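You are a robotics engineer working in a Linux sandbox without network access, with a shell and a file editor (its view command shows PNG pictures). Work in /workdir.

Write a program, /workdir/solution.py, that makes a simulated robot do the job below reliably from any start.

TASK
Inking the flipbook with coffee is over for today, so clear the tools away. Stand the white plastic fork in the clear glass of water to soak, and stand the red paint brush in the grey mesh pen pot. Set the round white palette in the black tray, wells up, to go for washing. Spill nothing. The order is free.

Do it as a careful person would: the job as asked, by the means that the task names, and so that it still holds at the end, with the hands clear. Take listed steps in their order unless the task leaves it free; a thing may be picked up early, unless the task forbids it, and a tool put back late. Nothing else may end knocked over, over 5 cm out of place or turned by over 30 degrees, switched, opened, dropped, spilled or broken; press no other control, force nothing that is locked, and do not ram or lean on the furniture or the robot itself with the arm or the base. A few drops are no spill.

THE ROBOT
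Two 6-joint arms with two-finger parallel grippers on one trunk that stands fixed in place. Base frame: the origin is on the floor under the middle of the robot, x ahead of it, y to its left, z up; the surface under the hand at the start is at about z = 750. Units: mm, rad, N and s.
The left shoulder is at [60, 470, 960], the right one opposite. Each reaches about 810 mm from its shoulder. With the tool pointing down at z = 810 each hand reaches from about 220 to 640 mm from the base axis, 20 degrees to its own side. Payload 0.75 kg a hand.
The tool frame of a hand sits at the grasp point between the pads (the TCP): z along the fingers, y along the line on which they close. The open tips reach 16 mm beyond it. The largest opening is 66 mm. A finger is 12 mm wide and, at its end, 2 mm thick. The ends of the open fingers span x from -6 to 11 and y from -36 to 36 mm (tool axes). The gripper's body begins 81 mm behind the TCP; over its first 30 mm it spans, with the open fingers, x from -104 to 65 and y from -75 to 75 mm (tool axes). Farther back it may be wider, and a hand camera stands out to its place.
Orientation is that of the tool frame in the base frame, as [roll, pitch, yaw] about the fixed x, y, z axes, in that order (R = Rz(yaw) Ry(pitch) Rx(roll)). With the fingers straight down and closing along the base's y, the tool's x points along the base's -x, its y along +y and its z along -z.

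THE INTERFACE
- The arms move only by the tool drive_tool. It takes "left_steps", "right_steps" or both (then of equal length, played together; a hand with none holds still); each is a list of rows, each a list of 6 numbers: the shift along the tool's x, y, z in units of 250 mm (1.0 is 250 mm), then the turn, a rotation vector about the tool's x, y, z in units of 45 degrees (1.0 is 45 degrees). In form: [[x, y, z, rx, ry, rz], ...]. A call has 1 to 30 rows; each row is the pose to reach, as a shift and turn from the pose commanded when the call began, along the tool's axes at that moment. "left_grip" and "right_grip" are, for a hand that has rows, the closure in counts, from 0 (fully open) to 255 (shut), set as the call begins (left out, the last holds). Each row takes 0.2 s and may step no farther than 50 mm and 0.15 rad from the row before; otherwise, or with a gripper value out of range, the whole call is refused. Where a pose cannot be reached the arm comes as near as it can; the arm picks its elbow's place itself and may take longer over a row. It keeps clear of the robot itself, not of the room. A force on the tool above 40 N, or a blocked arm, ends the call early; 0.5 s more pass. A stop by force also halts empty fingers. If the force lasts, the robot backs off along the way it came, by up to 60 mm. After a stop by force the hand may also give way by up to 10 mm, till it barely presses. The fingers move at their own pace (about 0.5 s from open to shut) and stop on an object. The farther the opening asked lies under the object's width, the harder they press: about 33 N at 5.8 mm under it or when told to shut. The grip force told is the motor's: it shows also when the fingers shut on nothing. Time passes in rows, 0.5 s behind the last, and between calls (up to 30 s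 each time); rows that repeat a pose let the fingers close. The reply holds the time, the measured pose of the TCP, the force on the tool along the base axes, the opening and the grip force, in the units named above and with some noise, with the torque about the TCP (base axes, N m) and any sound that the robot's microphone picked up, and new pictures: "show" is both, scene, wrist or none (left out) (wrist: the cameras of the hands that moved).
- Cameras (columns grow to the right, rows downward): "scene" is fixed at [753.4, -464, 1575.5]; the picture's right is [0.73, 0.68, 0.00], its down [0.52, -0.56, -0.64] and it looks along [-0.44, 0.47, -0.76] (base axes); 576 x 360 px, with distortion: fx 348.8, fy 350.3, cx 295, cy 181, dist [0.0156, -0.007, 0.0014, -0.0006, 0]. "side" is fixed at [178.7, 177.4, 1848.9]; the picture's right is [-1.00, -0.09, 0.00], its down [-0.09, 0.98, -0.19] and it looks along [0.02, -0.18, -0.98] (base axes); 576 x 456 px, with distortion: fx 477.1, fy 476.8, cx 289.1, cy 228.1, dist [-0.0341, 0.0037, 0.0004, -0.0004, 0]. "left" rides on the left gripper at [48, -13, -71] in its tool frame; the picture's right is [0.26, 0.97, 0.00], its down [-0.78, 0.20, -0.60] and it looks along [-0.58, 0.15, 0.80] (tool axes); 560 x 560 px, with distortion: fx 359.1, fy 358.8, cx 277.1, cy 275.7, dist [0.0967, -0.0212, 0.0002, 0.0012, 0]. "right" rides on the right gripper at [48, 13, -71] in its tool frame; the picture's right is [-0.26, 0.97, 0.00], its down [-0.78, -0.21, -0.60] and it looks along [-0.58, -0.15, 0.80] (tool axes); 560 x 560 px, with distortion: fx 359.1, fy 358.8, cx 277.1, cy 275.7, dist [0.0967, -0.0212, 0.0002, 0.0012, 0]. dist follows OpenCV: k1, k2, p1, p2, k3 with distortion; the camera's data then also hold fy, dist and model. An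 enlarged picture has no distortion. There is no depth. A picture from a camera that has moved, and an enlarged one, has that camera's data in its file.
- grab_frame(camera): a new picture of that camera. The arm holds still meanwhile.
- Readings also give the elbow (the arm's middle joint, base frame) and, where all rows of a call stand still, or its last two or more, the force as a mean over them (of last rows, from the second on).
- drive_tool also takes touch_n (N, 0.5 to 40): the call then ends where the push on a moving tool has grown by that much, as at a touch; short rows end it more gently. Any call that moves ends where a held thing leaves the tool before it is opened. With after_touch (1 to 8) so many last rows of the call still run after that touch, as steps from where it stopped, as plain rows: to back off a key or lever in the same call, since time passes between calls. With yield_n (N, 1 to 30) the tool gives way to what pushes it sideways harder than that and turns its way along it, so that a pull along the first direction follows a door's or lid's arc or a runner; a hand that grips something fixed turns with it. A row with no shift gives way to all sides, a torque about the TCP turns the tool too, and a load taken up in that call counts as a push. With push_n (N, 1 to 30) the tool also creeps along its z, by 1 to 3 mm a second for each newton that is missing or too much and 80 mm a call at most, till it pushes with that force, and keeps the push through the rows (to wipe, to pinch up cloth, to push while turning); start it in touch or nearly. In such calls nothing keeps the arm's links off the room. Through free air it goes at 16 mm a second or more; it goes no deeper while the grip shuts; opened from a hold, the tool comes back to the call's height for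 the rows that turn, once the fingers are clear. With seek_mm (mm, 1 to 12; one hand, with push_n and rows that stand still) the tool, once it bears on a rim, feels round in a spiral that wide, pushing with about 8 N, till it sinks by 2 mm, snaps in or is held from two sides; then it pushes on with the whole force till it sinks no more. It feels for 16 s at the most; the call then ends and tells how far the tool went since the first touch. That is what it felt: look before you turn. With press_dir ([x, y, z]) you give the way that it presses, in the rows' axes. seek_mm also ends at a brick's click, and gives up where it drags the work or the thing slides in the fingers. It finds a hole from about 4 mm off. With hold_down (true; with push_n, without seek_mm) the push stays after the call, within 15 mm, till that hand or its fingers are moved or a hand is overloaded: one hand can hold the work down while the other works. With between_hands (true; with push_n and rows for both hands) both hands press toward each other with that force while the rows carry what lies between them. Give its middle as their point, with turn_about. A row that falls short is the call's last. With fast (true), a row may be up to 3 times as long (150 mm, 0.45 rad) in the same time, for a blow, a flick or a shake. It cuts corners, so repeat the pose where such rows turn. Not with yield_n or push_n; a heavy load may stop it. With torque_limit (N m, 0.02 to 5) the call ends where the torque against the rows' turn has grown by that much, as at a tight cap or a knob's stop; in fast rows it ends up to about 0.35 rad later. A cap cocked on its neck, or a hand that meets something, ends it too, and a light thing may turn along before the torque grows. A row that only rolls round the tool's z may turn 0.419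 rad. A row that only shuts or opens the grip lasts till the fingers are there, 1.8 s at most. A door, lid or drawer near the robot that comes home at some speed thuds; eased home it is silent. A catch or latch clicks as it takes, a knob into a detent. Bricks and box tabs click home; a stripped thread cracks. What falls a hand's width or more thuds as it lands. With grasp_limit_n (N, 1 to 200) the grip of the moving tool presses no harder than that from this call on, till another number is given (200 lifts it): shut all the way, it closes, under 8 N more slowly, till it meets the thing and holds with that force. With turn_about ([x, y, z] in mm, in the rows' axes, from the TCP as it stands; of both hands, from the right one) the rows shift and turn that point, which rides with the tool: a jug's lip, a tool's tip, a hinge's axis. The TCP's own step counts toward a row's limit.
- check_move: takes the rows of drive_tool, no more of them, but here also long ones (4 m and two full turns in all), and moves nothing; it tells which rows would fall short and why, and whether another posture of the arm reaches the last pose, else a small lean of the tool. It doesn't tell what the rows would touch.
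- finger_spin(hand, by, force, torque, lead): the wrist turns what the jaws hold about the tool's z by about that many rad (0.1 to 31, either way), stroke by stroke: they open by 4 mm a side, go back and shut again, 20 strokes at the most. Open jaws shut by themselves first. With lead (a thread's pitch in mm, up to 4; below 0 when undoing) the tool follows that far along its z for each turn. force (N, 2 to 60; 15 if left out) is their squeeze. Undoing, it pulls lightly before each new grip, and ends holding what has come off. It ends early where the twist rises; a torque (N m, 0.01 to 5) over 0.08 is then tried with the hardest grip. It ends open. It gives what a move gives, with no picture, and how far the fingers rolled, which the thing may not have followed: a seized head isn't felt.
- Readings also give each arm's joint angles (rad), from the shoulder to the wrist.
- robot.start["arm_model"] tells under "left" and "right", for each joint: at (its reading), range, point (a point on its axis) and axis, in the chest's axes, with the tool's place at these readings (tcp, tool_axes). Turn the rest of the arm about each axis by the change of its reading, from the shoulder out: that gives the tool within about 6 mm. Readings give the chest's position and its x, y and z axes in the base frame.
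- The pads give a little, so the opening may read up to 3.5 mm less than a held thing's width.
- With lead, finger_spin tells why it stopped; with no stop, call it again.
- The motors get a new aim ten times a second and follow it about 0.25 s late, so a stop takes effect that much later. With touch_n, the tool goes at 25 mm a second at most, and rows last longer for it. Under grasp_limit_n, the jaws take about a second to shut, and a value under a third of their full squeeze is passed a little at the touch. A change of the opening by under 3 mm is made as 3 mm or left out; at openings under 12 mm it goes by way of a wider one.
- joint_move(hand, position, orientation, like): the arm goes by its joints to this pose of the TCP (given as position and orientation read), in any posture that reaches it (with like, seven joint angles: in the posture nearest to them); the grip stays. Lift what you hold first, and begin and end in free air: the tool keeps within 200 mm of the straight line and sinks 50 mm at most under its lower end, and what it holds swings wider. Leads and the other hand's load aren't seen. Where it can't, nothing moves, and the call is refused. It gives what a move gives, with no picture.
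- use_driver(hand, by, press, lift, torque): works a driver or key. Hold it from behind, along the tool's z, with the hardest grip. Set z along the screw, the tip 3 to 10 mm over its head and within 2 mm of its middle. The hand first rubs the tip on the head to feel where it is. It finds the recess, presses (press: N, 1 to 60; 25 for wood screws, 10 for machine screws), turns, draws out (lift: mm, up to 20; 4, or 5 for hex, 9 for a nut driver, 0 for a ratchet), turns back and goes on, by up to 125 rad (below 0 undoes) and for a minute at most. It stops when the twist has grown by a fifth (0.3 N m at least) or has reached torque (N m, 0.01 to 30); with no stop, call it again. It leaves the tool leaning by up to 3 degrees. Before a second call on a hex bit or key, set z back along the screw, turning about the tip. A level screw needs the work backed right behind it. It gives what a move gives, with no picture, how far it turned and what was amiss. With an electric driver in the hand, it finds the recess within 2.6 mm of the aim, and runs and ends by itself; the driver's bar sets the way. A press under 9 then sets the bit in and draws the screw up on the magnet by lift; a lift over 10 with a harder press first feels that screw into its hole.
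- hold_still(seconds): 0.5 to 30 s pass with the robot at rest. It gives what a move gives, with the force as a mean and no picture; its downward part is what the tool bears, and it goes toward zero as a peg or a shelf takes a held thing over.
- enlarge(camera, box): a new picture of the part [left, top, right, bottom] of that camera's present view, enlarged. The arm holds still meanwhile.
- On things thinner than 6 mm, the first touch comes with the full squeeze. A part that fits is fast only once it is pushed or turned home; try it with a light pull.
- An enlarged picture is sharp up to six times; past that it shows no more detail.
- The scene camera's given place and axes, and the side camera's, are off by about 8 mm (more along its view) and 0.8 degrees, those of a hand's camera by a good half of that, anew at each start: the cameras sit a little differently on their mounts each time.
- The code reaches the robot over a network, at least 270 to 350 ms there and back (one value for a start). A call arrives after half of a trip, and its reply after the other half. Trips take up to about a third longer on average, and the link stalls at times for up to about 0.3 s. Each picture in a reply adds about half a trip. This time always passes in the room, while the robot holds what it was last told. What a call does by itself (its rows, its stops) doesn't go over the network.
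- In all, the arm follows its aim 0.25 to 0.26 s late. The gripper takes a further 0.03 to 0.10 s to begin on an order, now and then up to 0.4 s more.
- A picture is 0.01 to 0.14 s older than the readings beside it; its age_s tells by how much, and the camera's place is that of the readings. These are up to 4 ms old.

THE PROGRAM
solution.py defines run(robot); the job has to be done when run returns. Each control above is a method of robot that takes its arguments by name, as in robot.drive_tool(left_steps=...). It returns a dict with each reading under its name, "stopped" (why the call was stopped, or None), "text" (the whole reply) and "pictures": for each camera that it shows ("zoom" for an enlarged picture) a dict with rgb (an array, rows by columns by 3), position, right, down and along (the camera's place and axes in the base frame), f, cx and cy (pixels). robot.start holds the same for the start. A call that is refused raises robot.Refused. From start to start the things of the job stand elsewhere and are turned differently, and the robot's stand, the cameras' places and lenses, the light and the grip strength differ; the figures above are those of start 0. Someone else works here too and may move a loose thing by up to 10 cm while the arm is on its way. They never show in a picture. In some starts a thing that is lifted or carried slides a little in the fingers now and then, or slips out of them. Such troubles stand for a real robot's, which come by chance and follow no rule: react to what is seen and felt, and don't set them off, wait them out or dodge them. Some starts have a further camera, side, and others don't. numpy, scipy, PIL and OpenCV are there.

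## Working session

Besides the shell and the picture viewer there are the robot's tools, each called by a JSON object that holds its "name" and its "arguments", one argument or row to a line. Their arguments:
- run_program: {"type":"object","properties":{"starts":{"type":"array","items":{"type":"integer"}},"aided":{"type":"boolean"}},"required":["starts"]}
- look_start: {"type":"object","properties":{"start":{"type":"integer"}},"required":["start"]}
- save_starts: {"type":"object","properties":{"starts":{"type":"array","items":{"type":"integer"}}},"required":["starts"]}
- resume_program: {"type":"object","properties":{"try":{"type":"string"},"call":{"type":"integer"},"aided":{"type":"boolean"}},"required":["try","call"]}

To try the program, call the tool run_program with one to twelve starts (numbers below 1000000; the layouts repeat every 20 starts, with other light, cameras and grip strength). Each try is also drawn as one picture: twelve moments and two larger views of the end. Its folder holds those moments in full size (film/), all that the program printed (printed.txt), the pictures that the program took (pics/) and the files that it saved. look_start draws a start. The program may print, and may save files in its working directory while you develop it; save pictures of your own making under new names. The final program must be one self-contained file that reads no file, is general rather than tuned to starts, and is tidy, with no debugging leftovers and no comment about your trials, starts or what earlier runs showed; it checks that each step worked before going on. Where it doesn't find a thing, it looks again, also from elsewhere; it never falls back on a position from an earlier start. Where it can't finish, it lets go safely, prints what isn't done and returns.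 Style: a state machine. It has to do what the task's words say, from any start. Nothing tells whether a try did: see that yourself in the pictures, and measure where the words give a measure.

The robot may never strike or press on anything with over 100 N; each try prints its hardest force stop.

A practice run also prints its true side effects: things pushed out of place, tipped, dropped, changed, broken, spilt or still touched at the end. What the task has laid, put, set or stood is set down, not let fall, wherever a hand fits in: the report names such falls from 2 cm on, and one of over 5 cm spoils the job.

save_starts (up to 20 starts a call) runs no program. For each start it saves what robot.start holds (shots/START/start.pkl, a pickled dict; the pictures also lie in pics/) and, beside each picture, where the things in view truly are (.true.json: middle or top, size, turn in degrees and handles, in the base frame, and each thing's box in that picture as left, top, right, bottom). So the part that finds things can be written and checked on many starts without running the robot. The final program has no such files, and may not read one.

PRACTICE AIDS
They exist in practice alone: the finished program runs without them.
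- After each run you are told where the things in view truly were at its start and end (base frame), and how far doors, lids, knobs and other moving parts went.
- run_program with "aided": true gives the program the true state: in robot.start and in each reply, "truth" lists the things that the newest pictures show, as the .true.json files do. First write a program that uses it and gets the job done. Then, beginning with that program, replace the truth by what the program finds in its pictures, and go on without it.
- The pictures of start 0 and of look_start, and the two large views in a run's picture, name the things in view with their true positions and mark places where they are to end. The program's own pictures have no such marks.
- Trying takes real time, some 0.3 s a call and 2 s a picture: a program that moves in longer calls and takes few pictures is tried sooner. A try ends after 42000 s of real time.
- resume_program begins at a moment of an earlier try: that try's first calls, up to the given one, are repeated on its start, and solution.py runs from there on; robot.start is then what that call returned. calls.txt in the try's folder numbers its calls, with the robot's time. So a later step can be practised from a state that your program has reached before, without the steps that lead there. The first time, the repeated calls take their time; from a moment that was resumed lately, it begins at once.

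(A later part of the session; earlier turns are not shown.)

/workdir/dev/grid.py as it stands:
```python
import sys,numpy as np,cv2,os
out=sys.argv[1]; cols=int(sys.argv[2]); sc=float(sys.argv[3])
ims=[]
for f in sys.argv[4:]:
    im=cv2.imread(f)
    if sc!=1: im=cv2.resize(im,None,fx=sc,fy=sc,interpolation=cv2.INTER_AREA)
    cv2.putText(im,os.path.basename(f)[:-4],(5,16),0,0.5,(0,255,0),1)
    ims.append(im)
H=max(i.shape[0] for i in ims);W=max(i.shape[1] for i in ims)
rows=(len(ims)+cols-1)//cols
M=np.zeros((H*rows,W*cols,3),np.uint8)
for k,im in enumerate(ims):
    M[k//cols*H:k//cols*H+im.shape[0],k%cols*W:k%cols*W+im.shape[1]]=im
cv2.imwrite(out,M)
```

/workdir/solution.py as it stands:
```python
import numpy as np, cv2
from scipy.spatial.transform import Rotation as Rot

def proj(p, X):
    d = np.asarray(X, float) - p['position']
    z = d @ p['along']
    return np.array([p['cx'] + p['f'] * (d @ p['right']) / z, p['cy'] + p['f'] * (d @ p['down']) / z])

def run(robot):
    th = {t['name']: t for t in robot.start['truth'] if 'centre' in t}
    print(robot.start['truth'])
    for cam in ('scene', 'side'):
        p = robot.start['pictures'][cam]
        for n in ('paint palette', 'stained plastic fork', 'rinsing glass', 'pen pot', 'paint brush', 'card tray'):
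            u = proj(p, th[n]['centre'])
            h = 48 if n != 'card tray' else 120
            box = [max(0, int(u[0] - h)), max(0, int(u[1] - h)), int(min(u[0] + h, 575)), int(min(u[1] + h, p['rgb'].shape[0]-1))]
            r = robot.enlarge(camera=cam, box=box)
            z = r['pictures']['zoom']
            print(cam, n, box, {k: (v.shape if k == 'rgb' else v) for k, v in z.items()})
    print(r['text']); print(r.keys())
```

View /workdir/dev/g.png

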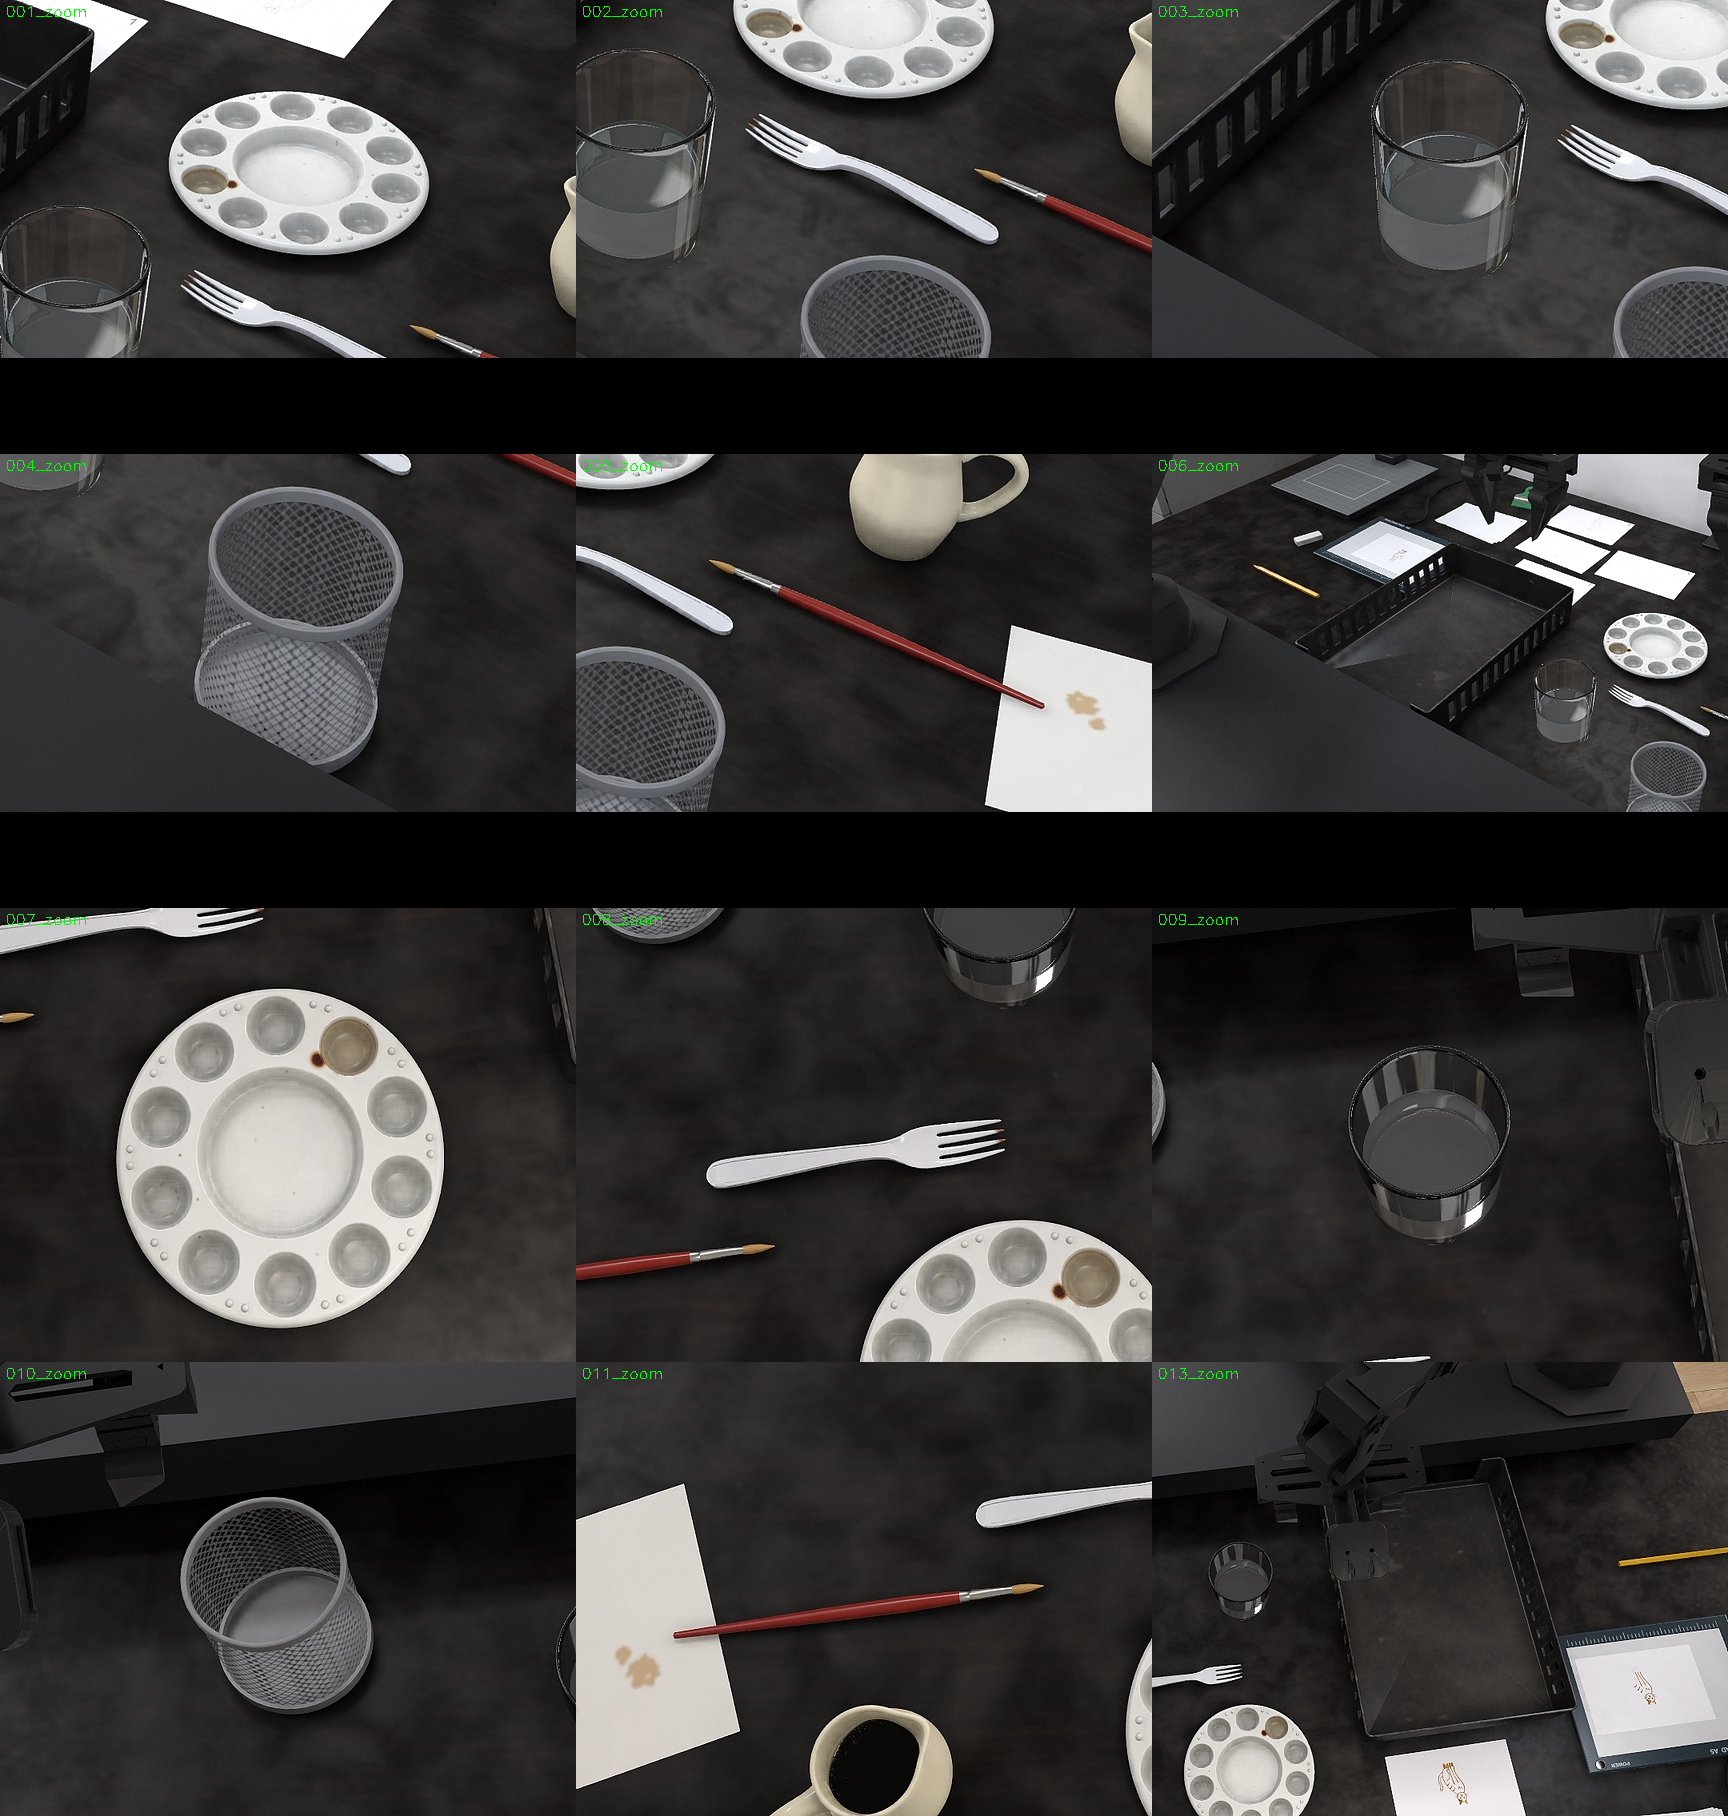

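```bash
cd /workdir; cat > dev/boxfit.py <<'E'
import json,pickle,sys,numpy as np,cv2
from scipy.spatial.transform import Rotation as Rot
from scipy.optimize import least_squares
def camR(p): return np.array([p['right'],p['down'],p['along']],float).T
def project(p,X,R=None,c=None):
    R=camR(p) if R is None else R; c=np.array(p['position']) if c is None else c
    d=(np.asarray(X,float)-c)@R
    x=d[...,0]/d[...,2];y=d[...,1]/d[...,2]
    k1,k2,p1,p2,k3=p.get('dist',np.zeros(5))
    r2=x*x+y*y;s=1+k1*r2+k2*r2*r2
    xd=x*s+2*p1*x*y+p2*(r2+2*x*x);yd=y*s+p1*(r2+2*y*y)+2*p2*x*y
    return np.stack([p['cx']+p['f']*xd,p['cy']+p.get('fy',p['f'])*yd],-1)
def pts(t):
    n=t['name'];c=np.array(t['centre'])
    if 'corners' in t: return np.array(t['corners'])
    a=np.linspace(0,2*np.pi,60)
    ring=lambda r,z:np.c_[c[0]+r*np.cos(a),c[1]+r*np.sin(a),np.full(60,z)]
    if n=='paint palette': return np.r_[ring(79.5,760),ring(78,764)]
    if n=='pen pot': return np.r_[ring(40,750),ring(40,848)]
    if n=='rinsing glass': return np.r_[ring(36,750),ring(39.5,842)]
    return None
if __name__=='__main__':
  for s in (0,4):
    d=pickle.load(open(f'shots/{s}/start.pkl','rb'))
    for cam,p in d['pictures'].items():
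        for t in json.load(open(f'shots/{s}/pics/000_{cam}.true.json'))['things']:
            if 'box' not in t: continue
            X=pts(t)
            if X is None: continue
            u=project(p,X)
            print(s,cam,t['name'],t['box'],np.round(np.r_[u.min(0),u.max(0)]-t['box'],1))
E
python3 dev/boxfit.py
```

```text
0 scene rinsing glass [297, 160, 325, 201] [1.8 1.2 1.9 0.4]
0 scene paint palette [329, 228, 392, 284] [ 2.2 -0.3  1.  -0.3]
0 scene pen pot [229, 167, 261, 211] [2.1 1.2 1.9 0.9]
0 scene finished card [393, 179, 449, 229] [ 0.7  0.7  0.4 -0.1]
0 scene paper napkin [195, 283, 275, 364] [ 4.1 -0.1  3.3 -1.4]
0 right rinsing glass [424, 37, 561, 145] [ 50.8 -72.1  84.4 -49.4]
0 right paint palette [343, 231, 430, 321] [ 34.5 -32.3  72.5 -23.1]
0 right pen pot [264, -11, 378, 48] [  29.6 -182.2   47.3  -52.4]
0 right paper napkin [84, 197, 222, 306] [ 36.2 -23.8  31.4 -21.6]
0 left rinsing glass [152, -11, 285, 143] [9.6 8.3 3.9 3. ]
0 left paint palette [70, 211, 203, 327] [-8.5  1.   4.6 -1.5]
0 left finished card [274, 310, 393, 360] [  2.4 -24.2  15.9  -3.9]
0 side rinsing glass [209, 229, 241, 264] [-9.3  1.1 -1.6  5.5]
0 side paint palette [97, 181, 163, 241] [-3.5  0.5 -2.   6.7]
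0 side pen pot [260, 166, 297, 212] [-1.1  0.7 -1.3  0.1]
0 side finished card [77, 290, 126, 360] [-3.8  0.7 -0.9  2.8]
0 side paper napkin [167, 67, 219, 119] [-2.3 -1.4  1.6  0. ]
4 scene rinsing glass [293, 218, 334, 279] [-1.9  2.  -1.4  2.7]
4 scene paint palette [339, 188, 409, 231] [-1.8  0.9 -1.7  2.2]
4 scene pen pot [353, 273, 408, 349] [-0.4  2.8 -1.6  4. ]
4 scene paper napkin [478, 268, 557, 341] [-1.3  1.8 -0.6  1.6]
4 scene finished card [280, 151, 333, 183] [-17.    2.3  -0.9   5.3]
4 right rinsing glass [524, -19, 573, 44] [-35.4 -95.1 123.1   7.9]
4 right paint palette [431, 165, 565, 271] [-11.9  -3.9   3.3   9.8]
4 right pen pot [305, -11, 398, 17] [ -47.6 -146.1   -9.6   13. ]
4 right paper napkin [136, 143, 278, 267] [-9.2 16.9 -8.  15.6]
4 left rinsing glass [43, -15, 206, 103] [  2.9 -83.2   5.3 -13.9]
4 left paint palette [98, 201, 203, 315] [-47.9 -18.1   0.9  -7.6]
4 left finished card [260, 308, 380, 357] [ -1.7 -28.2  10.9  -4.9]
4 side rinsing glass [263, 233, 297, 275] [ 2.  -3.4  2.1 -2.8]
4 side paint palette [250, 320, 320, 392] [ 1.3 -4.   0.8 -4.5]
4 side pen pot [183, 216, 224, 262] [ 3.2 -4.3  2.1 -4.8]
4 side paper napkin [102, 303, 168, 376] [ 3.1 -3.9  2.  -6. ]
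4 side finished card [356, 338, 432, 392] [ 2.1 -3.   0.2 -4.1]
```

```bash
cd /workdir; mkdir -p src; cat > dev/explore_base.py <<'E'
import numpy as np, cv2, pickle
from scipy.spatial.transform import Rotation as Rot

def rx(a): return Rot.from_rotvec([a,0,0]).as_matrix()
def ry(a): return Rot.from_rotvec([0,a,0]).as_matrix()
def rz(a): return Rot.from_rotvec([0,0,a]).as_matrix()
C = np.array([[0,0,1],[0,1,0],[-1,0,0]],float)
A_, B_, L_, D_ = 305.9, 300.0, 199.8, 0.196
def fk(side,q):
    s = 1 if side=='right' else -1
    Z = rz(s*q[0]); e = np.array([60,-470*s,960.]) + Z@np.array([np.sin(q[1]+D_),0,np.cos(q[1]+D_)])*A_
    F = Z@ry(q[1]+q[2]-np.pi/2); w = e+F[:,0]*B_
    R = F@rx(s*q[3])@ry(q[4])@rx(s*q[5])@C
    return w+R[:,2]*L_, R
def ik(side,p,R):
    s = 1 if side=='right' else -1
    w = p-R[:,2]*L_-np.array([60,-470*s,960.])
    az=np.arctan2(w[1],w[0]); r=np.hypot(w[0],w[1]); d=np.linalg.norm(w)
    if d>A_+B_-1: return None
    q1=np.arctan2(r,w[2])-np.arccos((A_**2+d*d-B_**2)/(2*A_*d))-D_
    q2=np.pi-np.arccos((A_**2+B_**2-d*d)/(2*A_*B_))+D_
    M=(rz(az)@ry(q1+q2-np.pi/2)).T@R@C.T
    a,b,c=Rot.from_matrix(M).as_euler('XYX')
    return np.array([s*az,q1,q2,s*a,b,s*c])
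DOWN=np.diag([-1.,1,-1])
class H:
    def __init__(s,robot):
        s.robot=robot; s.r=dict(robot.start); s.log=[]
    def upd(s,r):
        for k,v in r.items():
            if k not in('pictures',): s.r[k]=v
        return r
    def pose(s,side):
        return np.array(s.r[side+'_position'],float), Rot.from_euler('xyz',s.r[side+'_orientation']).as_matrix()
    def q(s,side): return np.delete(np.array(s.r[side+'_joint angles']),2)
    def drive(s,side,rows,grip=None,**k):
        k[side+'_steps']=[list(map(float,x)) for x in rows]
        if grip is not None: k[side+'_grip']=int(grip)
        return s.upd(s.robot.drive_tool(**k))
    def line(s,side,p,R,step=35,grip=None,hold=2,**k):
        p0,R0=s.pose(side); d=R0.T@(np.asarray(p,float)-p0); v=Rot.from_matrix(R0.T@R).as_rotvec()
        n=int(max(1,np.ceil(np.linalg.norm(d)/step),np.ceil(np.linalg.norm(v)/0.13)))
        rows=[np.r_[d/250,v/(np.pi/4)]*min(1,(i+1)/n) for i in range(n+hold)][:30]
        r=s.drive(side,rows,grip,**k)
        p1,R1=s.pose(side)
        print(side,'line err',np.round(p1-p,1),np.round(np.degrees(Rot.from_matrix(R1@R.T).as_rotvec()),1),'F',r[side+'_ft_force'],'w',r[side+'_width'],r['stopped'])
        return r
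    def joint(s,side,p,R,grip=None):
        q1=ik(side,np.asarray(p,float),R); q0=s.q(side)
        assert q1 is not None
        n=int(np.ceil(max(np.abs(q1-q0).sum()/0.13,np.abs(q1-q0)[:3].sum()*600/40,1)))
        path=[fk(side,q0+(q1-q0)*(i+1)/n) for i in range(n)]
        pc,Rc=fk(side,q0)
        for i in range(0,n,28):
            ch=path[i:i+28]
            rows=[np.r_[Rc.T@(a-pc)/250,Rot.from_matrix(Rc.T@b).as_rotvec()/(np.pi/4)] for a,b in ch]
            rows+=rows[-1:]*2
            r=s.drive(side,rows,grip); pc,Rc=ch[-1]
        p1,R1=s.pose(side)
        print(side,'joint err',np.round(p1-p,1),np.round(np.degrees(Rot.from_matrix(R1@R.T).as_rotvec()),1),'F',r[side+'_ft_force'],r['stopped'])
    def snap(s,cam,box=None,tag=''):
        r=s.robot.grab_frame(camera=cam) if box is None else s.robot.enlarge(camera=cam,box=[int(b) for b in box])
        p=list(r['pictures'].values())[0]
        s.log.append(dict(cam=cam,box=box,tag=tag,pic=p,read={k:v for k,v in s.r.items() if k.startswith(('left','right'))},truth=r.get('truth')))
        return p
    def save(s): pickle.dump(dict(start=s.robot.start,log=s.log),open('log.pkl','wb'))
def proj(p, X):
    d = np.asarray(X, float) - p['position']
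    z = d @ p['along']
    return np.array([p['cx'] + p['f'] * (d @ p['right']) / z, p['cy'] + p['f'] * (d @ p['down']) / z])
def tool(yaw,tilt=0,tiltaz=0):
    "fingers down, camera looking toward yaw; fingers leaning by tilt toward azimuth tiltaz (degrees)"
    a=np.radians(tiltaz)
    return Rot.from_rotvec(np.array([np.sin(a),-np.cos(a),0])*np.radians(tilt)).as_matrix()@rz(np.radians(yaw))@DOWN
E
cat dev/explore_base.py - > solution.py <<'E'

def run(robot):
    h=H(robot)
    for side in('left','right'):
        p,R=fk(side,h.q(side)); p0,R0=h.pose(side)
        print(side,p-p0,np.degrees(Rot.from_matrix(R@R0.T).as_rotvec()),ik(side,p0,R0)-h.q(side))
    r=robot.check_move(right_steps=[[0,0,0.1,0,0,0],[-2,0,0.1,0,0,0]]); print(r)
    h.joint('left',[300,450,1050],tool(0))
    print(h.r['text'])
    P=[([330,-200,1050],tool(0)),([330,-200,1050],tool(0,20,180)),([400,-250,950],tool(0)),([400,-250,950],tool(45)),([430,-200,900],tool(90)),([430,-200,900],tool(90,25,90)),
       ([430,-200,900],tool(-60)),([430,-200,900],tool(-60,25,-60)),([520,-200,950],tool(140)),([560,-100,950],tool(180,40,20)),([560,-150,950],tool(160,45,-20)),([400,-250,950],tool(0)),([330,-200,1050],tool(0))]
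    for i,(p,R) in enumerate(P):
        print(i,np.round(ik('right',np.array(p,float),R),2))
        h.joint('right',p,R,grip=255 if i==1 else 160 if i in(4,5) else 0)
        h.snap('right')
        if i in (2,3,4,9):
            for cam in('scene','side'):
                u=proj(robot.start['pictures'][cam],np.array(p)-R[:,2]*80)
                h.snap(cam,[max(0,u[0]-70),max(0,u[1]-70),min(575,u[0]+70),min(robot.start['pictures'][cam]['rgb'].shape[0]-1,u[1]+70)])
    h.save()
E
```

```text
(no output)
```

{"name": "run_program", "arguments": {
  "starts": [4],
  "aided": true
}}

```text
start 4: the program ran to its end; ended at 85 s after 40 calls; force stops 0; side effects: none; picture: runs/004_start4/film.png
truly, at the start (base frame, mm): stained plastic fork middle [430.0, -126.0, 756.0], turned -90.0 degrees; rinsing glass middle [327.0, -38.0, 796.0], turned 36.0 degrees; paint palette middle [553.0, -57.0, 757.0], turned -77.0 degrees; card tray top [370.0, 210.0, 754.0], turned -90.0 degrees; paint brush middle [470.0, -263.0, 753.0], turned -90.0 degrees; pen pot middle [261.0, -216.0, 799.0], turned 118.0 degrees; card tray middle [370.0, 210.0, 782.0], turned -90.0 degrees; small coffee jug middle [560.0, -260.0, 790.0], turned -65.0 degrees; paper napkin middle [470.0, -400.0, 750.0], its own corners [[393.0, -350.0, 750.0], [420.0, -477.0, 750.0], [547.0, -450.0, 751.0], [520.0, -323.0, 751.0]], 100% lying open; finished card middle [606.0, 187.0, 750.0], its own corners [[557.0, 263.0, 750.0], [558.0, 111.0, 750.0], [655.0, 111.0, 750.0], [653.0, 264.0, 750.0]], 100% lying open
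truly, at the end (base frame, mm): stained plastic fork middle [430.0, -126.0, 756.0], turned -90.0 degrees; rinsing glass middle [327.0, -38.0, 796.0], turned 36.0 degrees; paint palette middle [553.0, -57.0, 757.0], turned -77.0 degrees; card tray top [370.0, 210.0, 754.0], turned -90.0 degrees; paint brush middle [470.0, -263.0, 753.0], turned -90.0 degrees; pen pot middle [261.0, -216.0, 799.0], turned 118.0 degrees; pencil middle [350.0, 562.0, 754.0], turned -90.0 degrees; small coffee jug middle [560.0, -260.0, 790.0], turned -65.0 degrees; half-inked card middle [520.0, 450.0, 759.0], its own corners [[472.0, 526.0, 759.0], [472.0, 374.0, 759.0], [568.0, 374.0, 759.0], [568.0, 526.0, 759.0]], 100% lying open; light pad middle [525.0, 470.0, 754.0], turned -90.0 degrees; paper napkin middle [470.0, -400.0, 750.0], its own corners [[393.0, -350.0, 750.0], [420.0, -477.0, 750.0], [547.0, -450.0, 751.0], [520.0, -323.0, 751.0]], 100% lying open; card tray middle [370.0, 210.0, 782.0], turned -90.0 degrees; eraser middle [470.0, 640.0, 755.0], turned -20.0 degrees; light pad power key middle [603.0, 367.0, 759.0], slid to -0.0 (shut 0.0, open 2.0)
truly, parts that move: light pad power key slides from 0 (shut) to 2 (open) mm: -0 at the start, -0 to -0 on the way, -0 at the end; desk fan vanes turns from 0 (shut) to 180 (open) degrees: 0 at the start, 0 to 0 on the way, 0 at the end; desk fan speed dial turns from 0 (shut) to 120 (open) degrees: 0 at the start, 0 to 0 on the way, 0 at the end; key lamp switch turns from -8 (shut) to 8 (open) degrees: 8 at the start, 8 to 8 on the way, 8 at the end; dial turns from 0 (shut) to 355 (open) degrees: 0 at the start, 0 to 0 on the way, 0 at the end
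.0], [558.0, 111.0, 750.0], [655.0, 111.0, 750.0], [653.0, 264.0, 750.0]], 'lies_open': 1.0}], 'pictures': {}}
left joint err [ 0.2  0.6 -1.7] [-0.8  0.4  0.1] F [11.4, -2.0, 5.6] None
time: 11.8
left_position: [300.2, 450.6, 1048.3]
left_orientation: [-3.127, -0.007, -3.14]
left_ft_force: [11.4, -2.0, 5.6]
left_mean force: [11.79, -1.93, 5.17]
left_ft_torque: [0.13, 0.3, 0.03]
left_width: 66.0
left_grip_force: 0.1
left_joint angles: [0.068, -0.386, 0.0, 1.997, 0.014, 1.538, 0.07]
left_elbow: [3.0, 474.1, 1259.9]
right_position: [326.9, -260.7, 1087.5]
right_orientation: [-3.137, -0.009, -3.14]
right_ft_force: [0.2, -0.4, -1.3]
right_mean force: [-0.81, -0.3, -0.8]
right_ft_torque: [0.06, -0.05, -0.01]
right_width: 66.0
right_grip_force: 0.1
right_joint angles: [0.665, -0.056, 0.0, 1.546, 0.002, 1.663, 0.661]
right_elbow: [93.0, -444.0, 1263.0]
left joints allow a turn about the tool's z of: [2.967, -2.967]
chest position: [-0.1, 0.1, 960.1]
chest axes: [[1.0, 0.0, 0.0], [0.0, 1.0, 0.0], [0.0, 0.0, 1.0]]
0 [0.79 0.07 1.51 0.   1.55 0.79]
right joint err [-1.  -2.5  0.1] [-0.2  0.1 -0. ] F [-9.7, -10.3, -4.5] None
1 [0.67 0.25 1.31 0.22 1.85 0.71]
right joint err [0.1 0.8 0.8] [-0.  -0.5 -0.2] F [-15.4, -11.1, -8.6] None
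2 [0.57 0.2  1.68 0.   1.26 0.57]
right joint err [ 1.4  2.2 -8.5] [-0.4  1.5 -0.2] F [15.4, 9.6, 1.1] None
3 [ 0.57  0.2   1.68  0.    1.26 -0.21]
right joint err [ 0.5 -1.4  0.6] [ 0.1 -0.2  0. ] F [15.5, 10.2, 1.5] None
4 [ 0.63  0.43  1.51 -0.    1.2  -0.94]
right joint err [-1.  -2.7 10.3] [ 0.5 -1.  -0.5] F [-14.3, -11.3, -1.5] None
5 [ 0.46  0.32  1.75  0.49  0.92 -1.38]
right joint err [  0.    3.7 -13.6] [-0.7  1.3  0.6] F [15.3, 9.1, -2.3] None
6 [0.63 0.43 1.51 0.   1.2  1.68]
right joint err [-0.1 -2.2 11.6] [ 0.8 -1.3 -0.3] F [-11.8, -9.8, -1.5] None
7 [ 0.81  0.5   1.46 -0.43  1.34  1.99]
right joint err [0.1 0.  1.1] [0.2 0.2 0.4] F [-12.0, -13.5, -1.5] None
8 [ 0.53  0.67  0.92  0.    1.54 -1.91]
right joint err [-1.3  1.4 -0.8] [-0.4 -0.4 -0.5] F [-24.3, -14.0, -6.1] None
9 [ 0.71  0.56  1.27 -0.37  0.67 -2.21]
right joint err [  1.9  -0.9 -19.4] [-1.   1.6 -0.3] F [15.9, 14.1, -1.4] None
10 [ 0.79  0.65  1.16 -0.81  1.09 -1.71]
right joint err [-0.8 -1.4 17.9] [ 1.3 -1.3  0.5] F [-16.2, -16.7, -2.2] None
11 [0.57 0.2  1.68 0.   1.26 0.57]
right joint err [ 1.7  1.2 -8.8] [-0.6  0.4  0.4] F [13.9, 10.3, -1.5] None
12 [0.79 0.07 1.51 0.   1.55 0.79]
right joint err [-1.9 -0.2 -3.1] [-0.8  0.4 -0.6] F [-0.4, -1.9, -9.1] None
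```

```bash
cd /workdir; head -c 1500 runs/004_start4/printed.txt; ls runs/004_start4; python3 dev/grid.py dev/g.png 4 0.7 $(ls runs/004_start4/pics/*right.png | tail -13 | head -12);  python3 dev/grid.py dev/g2.png 3 1 $(ls runs/004_start4/pics/*zoom.png)
```

```text
left [-0.1184518   0.32327611  0.02849634] [ 0.00480814  0.05001212 -0.04223155] [ 0.00042957  0.00120872 -0.00199976 -0.00066473  0.00022146  0.00104471]
right [0.15637123 0.56050638 0.13300398] [-0.04798178  0.01294655  0.14672472] [-0.00133111 -0.00206705  0.00280039  0.00053554 -0.00143043  0.00126959]
{'stopped': None, 'text': 'right hand would fall short: row 2 (row 2: the arm is stretched; short by 287.0 mm and 0.0 rad; no clear posture reaches the last pose from here)', 'right hand would fall short': 'row 2 (row 2: the arm is stretched; short by 287.0 mm and 0.0 rad; no clear posture reaches the last pose from here)', 'truth': [{'name': 'stained plastic fork', 'centre': [430.0, -126.0, 756.0], 'size': [152.0, 22.0, 12.0], 'yaw': -90.0, 'tilt': 0, 'foot_top_z': [750.0, 762.0]}, {'name': 'rinsing glass', 'centre': [327.0, -38.0, 796.0], 'size': [80.0, 78.0, 92.0], 'yaw': 36.0, 'tilt': 0, 'foot_top_z': [750.0, 842.0]}, {'name': 'paint palette', 'centre': [553.0, -57.0, 757.0], 'size': [159.0, 159.0, 14.0], 'yaw': -77.0, 'tilt': 0, 'foot_top_z': [750.0, 764.0]}, {'name': 'card tray', 'top': [370.0, 210.0, 754.0], 'size': [240.0, 330.0], 'yaw': -90.0}, {'name': 'paint brush', 'centre': [470.0, -263.0, 753.0], 'size': [185.0, 7.0, 7.0], 'yaw': -90.0, 'tilt': 1, 'foot_top_z': [749.0, 758.0]}, {'name': 'pen pot', 'centre': [261.0, -216.0, 799.0], 'size': [80.0, 80.0, 98.0], 'yaw': 118.0, 'tilt': 0, 'foot_top_z': [750.0, 848.0]}, {'name': 'card tray', 'centre': [370.0, 210.0, calls.txt
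film
film.png
log.pkl
pics
printed.txt
solution.py
```

View /workdir/dev/g.png

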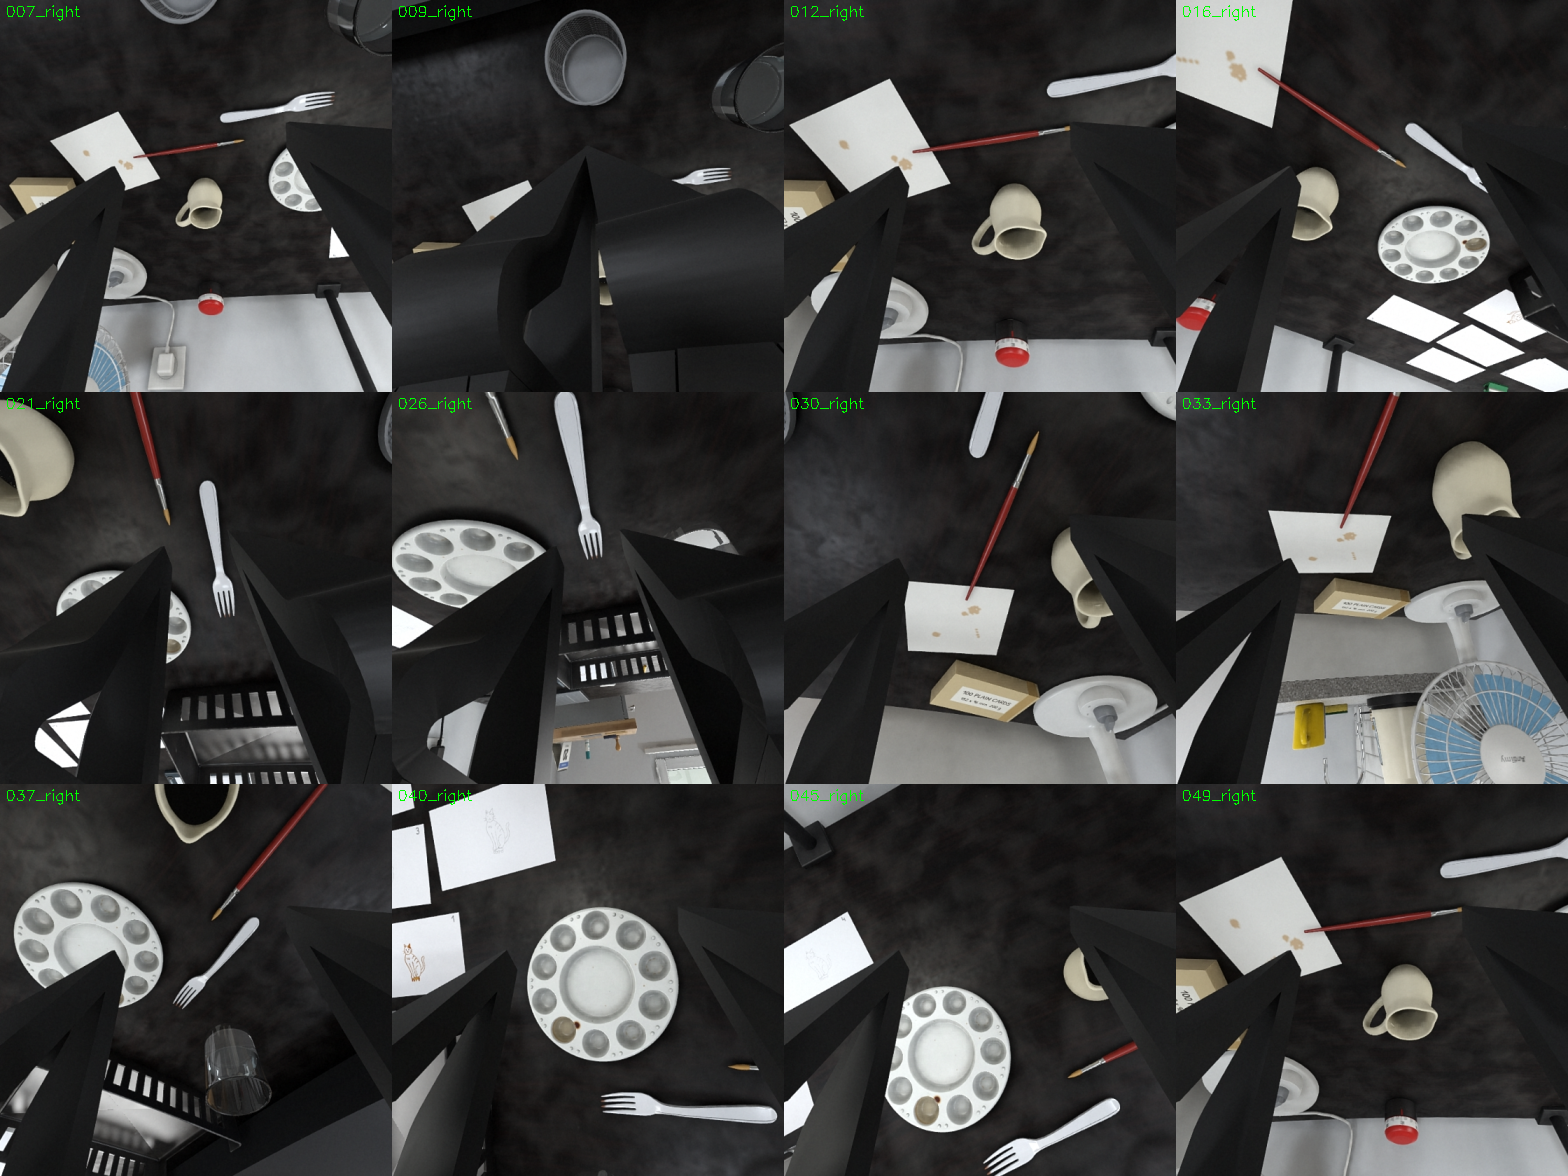

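View /workdir/dev/g2.png

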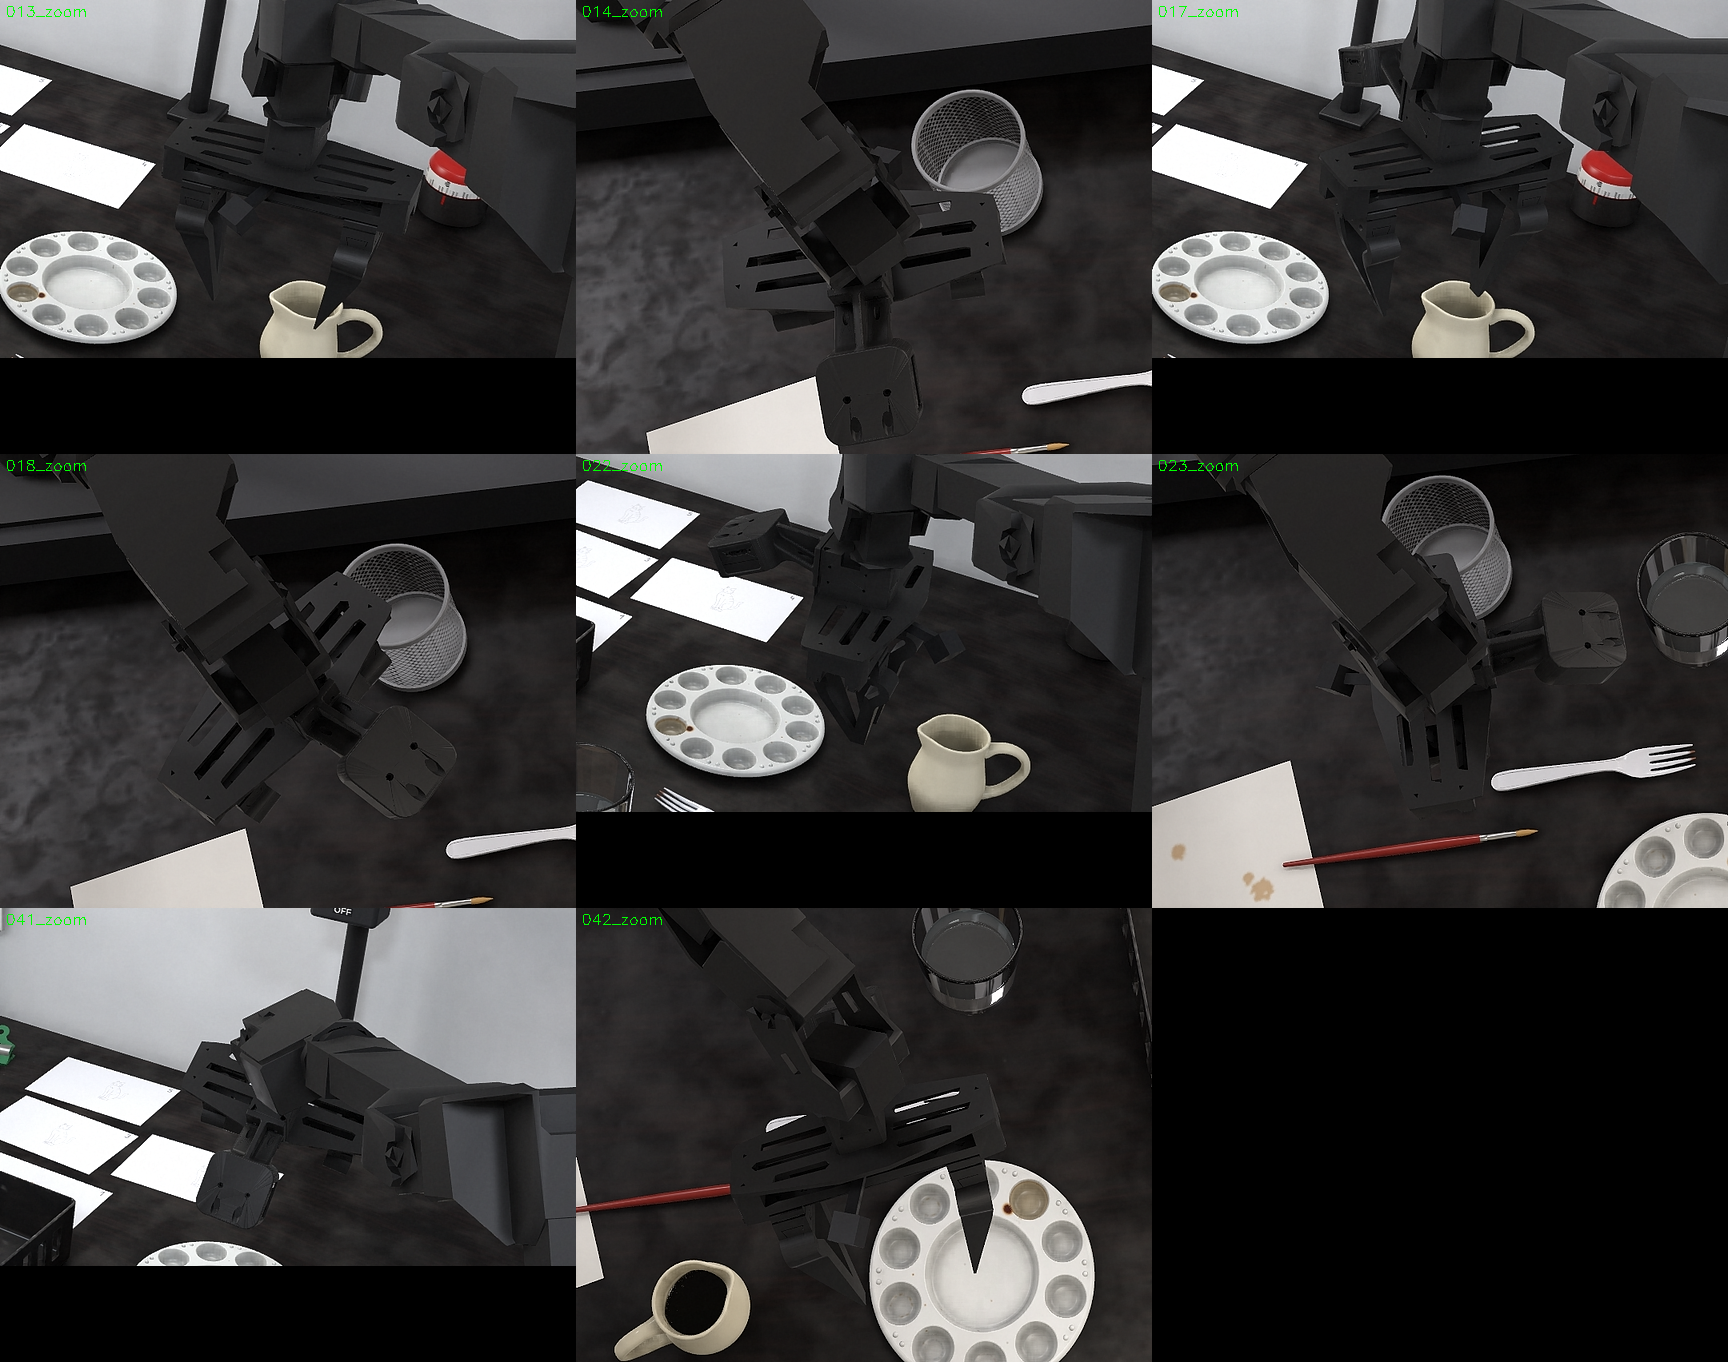

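```bash
cd /workdir; cat > dev/truepose.py <<'E'
"""fit the true pose of a wrist camera from the true places of flat things"""
import pickle,sys,numpy as np,cv2
sys.path.insert(0,'/workdir/dev')
from boxfit import project,camR
from scipy.spatial.transform import Rotation as Rot
from scipy.optimize import least_squares
def poly(P,step=4):
    X=[];N=[]
    P=np.array(P,float); c=P.mean(0)
    area=np.sum(P[:,0]*np.roll(P[:,1],-1)-P[:,1]*np.roll(P[:,0],-1))
    for a,b in zip(P,np.roll(P,-1,0)):
        L=np.linalg.norm(b-a);n=max(1,int(L/step));t=(b-a)/L
        for i in range(n):
            X.append(a+(b-a)*(i+.5)/n);N.append(np.sign(area)*np.array([t[1],-t[0],0]))
    return np.array(X),np.array(N)
FORK=[(-76,2,2),(-73,5.5,2),(-66,6.5,3),(-30,5.2,6),(5,3.6,10),(16,3.8,9),(24,8,5),(32,10.8,3),(45,11,3),(60,10,6),(76,8,11)]
BRUSH=[(-92,1.5),(-60,2.3),(-20,3.2),(10,3.6),(50,2.7)]
def model(things):
    M=[]
    for t in things:
        n=t['name']
        if 'centre' not in t: continue
        c=np.array(t['centre'])
        if 'corners' in t: M.append((*poly(t['corners']),0))
        elif n=='paint palette' and t['tilt']<3:
            a=np.linspace(0,2*np.pi,100,endpoint=False)
            M.append((*poly(np.c_[c[0]+79.3*np.cos(a),c[1]+79.3*np.sin(a),np.full(100,c[2]+4)]),0))
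        elif n=='stained plastic fork' and t['tilt']<3:
            y=np.radians(t['yaw']);R=Rot.from_rotvec([0,0,y]).as_matrix()
            P=[(-s,w,z-6) for s,w,z in FORK]+[(-s,-w,z-6) for s,w,z in FORK[::-1]]
            M.append((*poly(np.array(P)@R.T+c,3),0))
        elif n=='paint brush' and t['tilt']<3:
            y=np.radians(t['yaw']);R=Rot.from_rotvec([0,0,y]).as_matrix()
            P=[(-s,w,0) for s,w in BRUSH]+[(-s,-w,0) for s,w in BRUSH[::-1]]
            M.append((*poly(np.array(P)@R.T+c),1))
    return np.vstack([m[0] for m in M]),np.vstack([m[1] for m in M]),np.concatenate([np.full(len(m[0]),m[2]) for m in M])
def samp(I,u):
    sh=u.shape[:-1];u=u.reshape(-1,2).astype(np.float32)
    from scipy.ndimage import map_coordinates
    return map_coordinates(I,[u[:,1],u[:,0]],order=1).reshape(sh)
def fit(p,tcp,things,w0=None):
    X,N,ch=model(things)
    im=p['rgb'].astype(np.float32)
    W=np.clip((im.min(2)-70)/90,0,1); Rd=np.clip((im[...,0]-im[...,1])/(im[...,0]+15)*2.2,0,1)
    R0=camR(p);c0=np.array(p['position'])
    def cam(x):
        E=Rot.from_rotvec(x[:3]).as_matrix(); return E@R0,tcp+E@(c0-tcp)+x[3:]
    d=(X-c0)@R0; ok=(d[:,2]>20)&(np.abs(d[:,:2]).max(1)<d[:,2]*1.0); X,N,ch=X[ok],N[ok],ch[ok]
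    best=None
    Wb=cv2.GaussianBlur(W,(0,0),5);Rb=cv2.GaussianBlur(Rd,(0,0),4)
    g=np.radians(np.arange(-8,8.1,1))
    G=np.array([(a,b,c) for a in g for b in g for c in g])
    sc=[]
    for w in G:
        R,c=cam(np.r_[w,0,0,0]); ui=project(p,X[::2]-N[::2]*2,R,c);uo=project(p,X[::2]+N[::2]*7,R,c)
        ins=(np.minimum(ui,uo).min(1)>0)&(np.maximum(ui,uo).max(1)<559)
        ui=np.clip(ui,0,559).astype(int);uo=np.clip(uo,0,559).astype(int)
        s=np.where(ch[::2]==0,Wb[ui[:,1],ui[:,0]]-Wb[uo[:,1],uo[:,0]],Rb[ui[:,1],ui[:,0]]-Rb[uo[:,1],uo[:,0]])
        sc.append((s*ins).sum())
    x=np.r_[G[np.argmax(sc)],0,0,0]
    W=cv2.GaussianBlur(W,(0,0),.8);Rd=cv2.GaussianBlur(Rd,(0,0),.8)
    for rng in (14,10,7,5,3,3):
        R,c=cam(x);u=project(p,X,R,c);T=np.cross([0,0,1],N);t=project(p,X+T,R,c)-u;n=np.c_[t[:,1],-t[:,0]];n/=np.linalg.norm(n,axis=1)[:,None]
        n*=np.sign(np.sum(n*(project(p,X+N,R,c)-u),1))[:,None]
        k=np.arange(-rng,rng+.1,.25);U=u[:,None]+n[:,None]*k[None,:,None]
        gr=np.where(ch[:,None]==0,samp(W,U-n[:,None])-samp(W,U+n[:,None]),samp(Rd,U-n[:,None])-samp(Rd,U+n[:,None]))
        j=gr.argmax(1);good=(gr.max(1)>.3)&(u.min(1)>rng+2)&(u.max(1)<557-rng);tg=U[np.arange(len(u)),j]
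        f=lambda x:np.r_[np.sum((project(p,X[good],*cam(x))-tg[good])*n[good],1),x[3:]/8,x[:3]/.1]
        r=least_squares(f,x,loss='cauchy',f_scale=max(.7,rng/4));x=r.x
    return x,good.sum(),np.median(np.abs(r.fun)),project(p,X,*cam(x))[good]
if __name__=='__main__':
    D=pickle.load(open(sys.argv[1]+'/log.pkl','rb'));things=D['start']['truth'];k=0
    for e in D['log']:
        if e['cam'] not in('left','right') or e['box'] is not None: continue
        s=e['cam'];tcp=np.array(e['read'][s+'_position']);Rt=Rot.from_euler('xyz',e['read'][s+'_orientation']).as_matrix()
        x,n,res,u=fit(e['pic'],tcp,things)
        print(k,s,np.round(np.delete(e['read'][s+'_joint angles'],2),2),'rot base',np.round(np.degrees(x[:3]),1),'tool',np.round(np.degrees(Rt.T@x[:3]),1),'pos',np.round(x[3:],1),'tool',np.round(Rt.T@x[3:],1),n,round(res,2))
        im=np.ascontiguousarray(e['pic']['rgb'][:,:,::-1])
        for a in u: cv2.circle(im,tuple(np.round(a).astype(int)),1,(0,255,0),-1)
        cv2.imwrite(f'dev/tp_{k:02d}.png',im);k+=1
E
time python3 dev/truepose.py runs/004_start4
```

```text
0 right [0.78 0.07 1.52 0.   1.56 0.78] rot base [-2.7 -0.9  3.3] tool [ 2.7 -1.  -3.3] pos [ 4.6 -7.4 -0.4] tool [-4.6 -7.4  0.4] 311 0.44
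1 right [0.68 0.25 1.31 0.22 1.84 0.71] rot base [-2.2 -0.2  3.1] tool [ 3.1 -0.2 -2.2] pos [ 6.5 -5.3 -0.8] tool [-6.4 -5.3 -1.4] 97 0.21
2 right [0.57 0.24 1.66 0.01 1.27 0.57] rot base [-2.7 -0.9  4.1] tool [ 2.8 -0.9 -4. ] pos [ 0.7 -7.2 -1.8] tool [-0.8 -7.1  1.8] 241 0.41
3 right [ 0.57  0.2   1.68 -0.    1.26 -0.22] rot base [-3.  0.  4.] tool [ 2.1  2.1 -4. ] pos [ 4.9 -6.1  0.5] tool [ 0.9 -7.8 -0.5] 381 0.49
4 right [ 0.63  0.39  1.53 -0.    1.2  -0.93] rot base [-3.4 -0.5  4.2] tool [ 0.4  3.3 -4.3] pos [ 5.9 -4.8  0.3] tool [ 4.8 -6.  -0.2] 181 0.46
5 right [ 0.47  0.36  1.74  0.49  0.92 -1.38] rot base [-3.7 -0.5  5. ] tool [-1.6  3.8 -4.7] pos [ 2.3 -1.7 -1.8] tool [ 2.3 -2.3  0.8] 140 0.29
6 right [ 0.63  0.39  1.53 -0.    1.19  1.68] rot base [-2.7 -0.9  4. ] tool [ 0.5 -2.7 -4.1] pos [ 0.5 -4.  -0.8] tool [-3.7 -1.5  0.7] 225 0.26
7 right [ 0.81  0.5   1.46 -0.43  1.34  1.98] rot base [-3.1 -0.7  3.4] tool [-0.5 -3.  -3.5] pos [ 3.8 -2.7  2.1] tool [-4.8  1.9 -0.1] 176 0.25
8 right [ 0.54  0.67  0.94 -0.01  1.54 -1.9 ] rot base [-3.4 -0.3  3.5] tool [-2.3  2.4 -3.5] pos [ 6.6 -2.  -0.6] tool [ 6.3 -2.8  0.7] 227 0.46
9 right [ 0.71  0.6   1.26 -0.36  0.68 -2.22] rot base [-3.9 -1.   3.2] tool [-1.2  0.1 -5. ] pos [ 5.1  1.5 -1.4] tool [ 3.2 -0.8  4.4] 255 0.5
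10 right [ 0.78  0.61  1.18 -0.81  1.08 -1.71] rot base [-4.3 -1.   2.5] tool [-0.8  2.3 -4.5] pos [5.3 2.3 4.5] tool [ 6.1 -4.1 -0. ] 201 0.47
11 right [ 0.58  0.23  1.68 -0.    1.25  0.57] rot base [-2.8 -1.   4.1] tool [ 2.8 -1.  -4.1] pos [ 0.2 -7.  -2.1] tool [-0.2 -6.9  2.2] 240 0.47
12 right [ 0.79  0.08  1.52 -0.    1.56  0.8 ] rot base [-2.7 -1.   3.3] tool [ 2.7 -1.1 -3.3] pos [ 4.1 -6.9 -1. ] tool [-4.1 -6.8  1.1] 310 0.26
real	0m10.668s
user	0m10.408s
sys	0m0.214s
```

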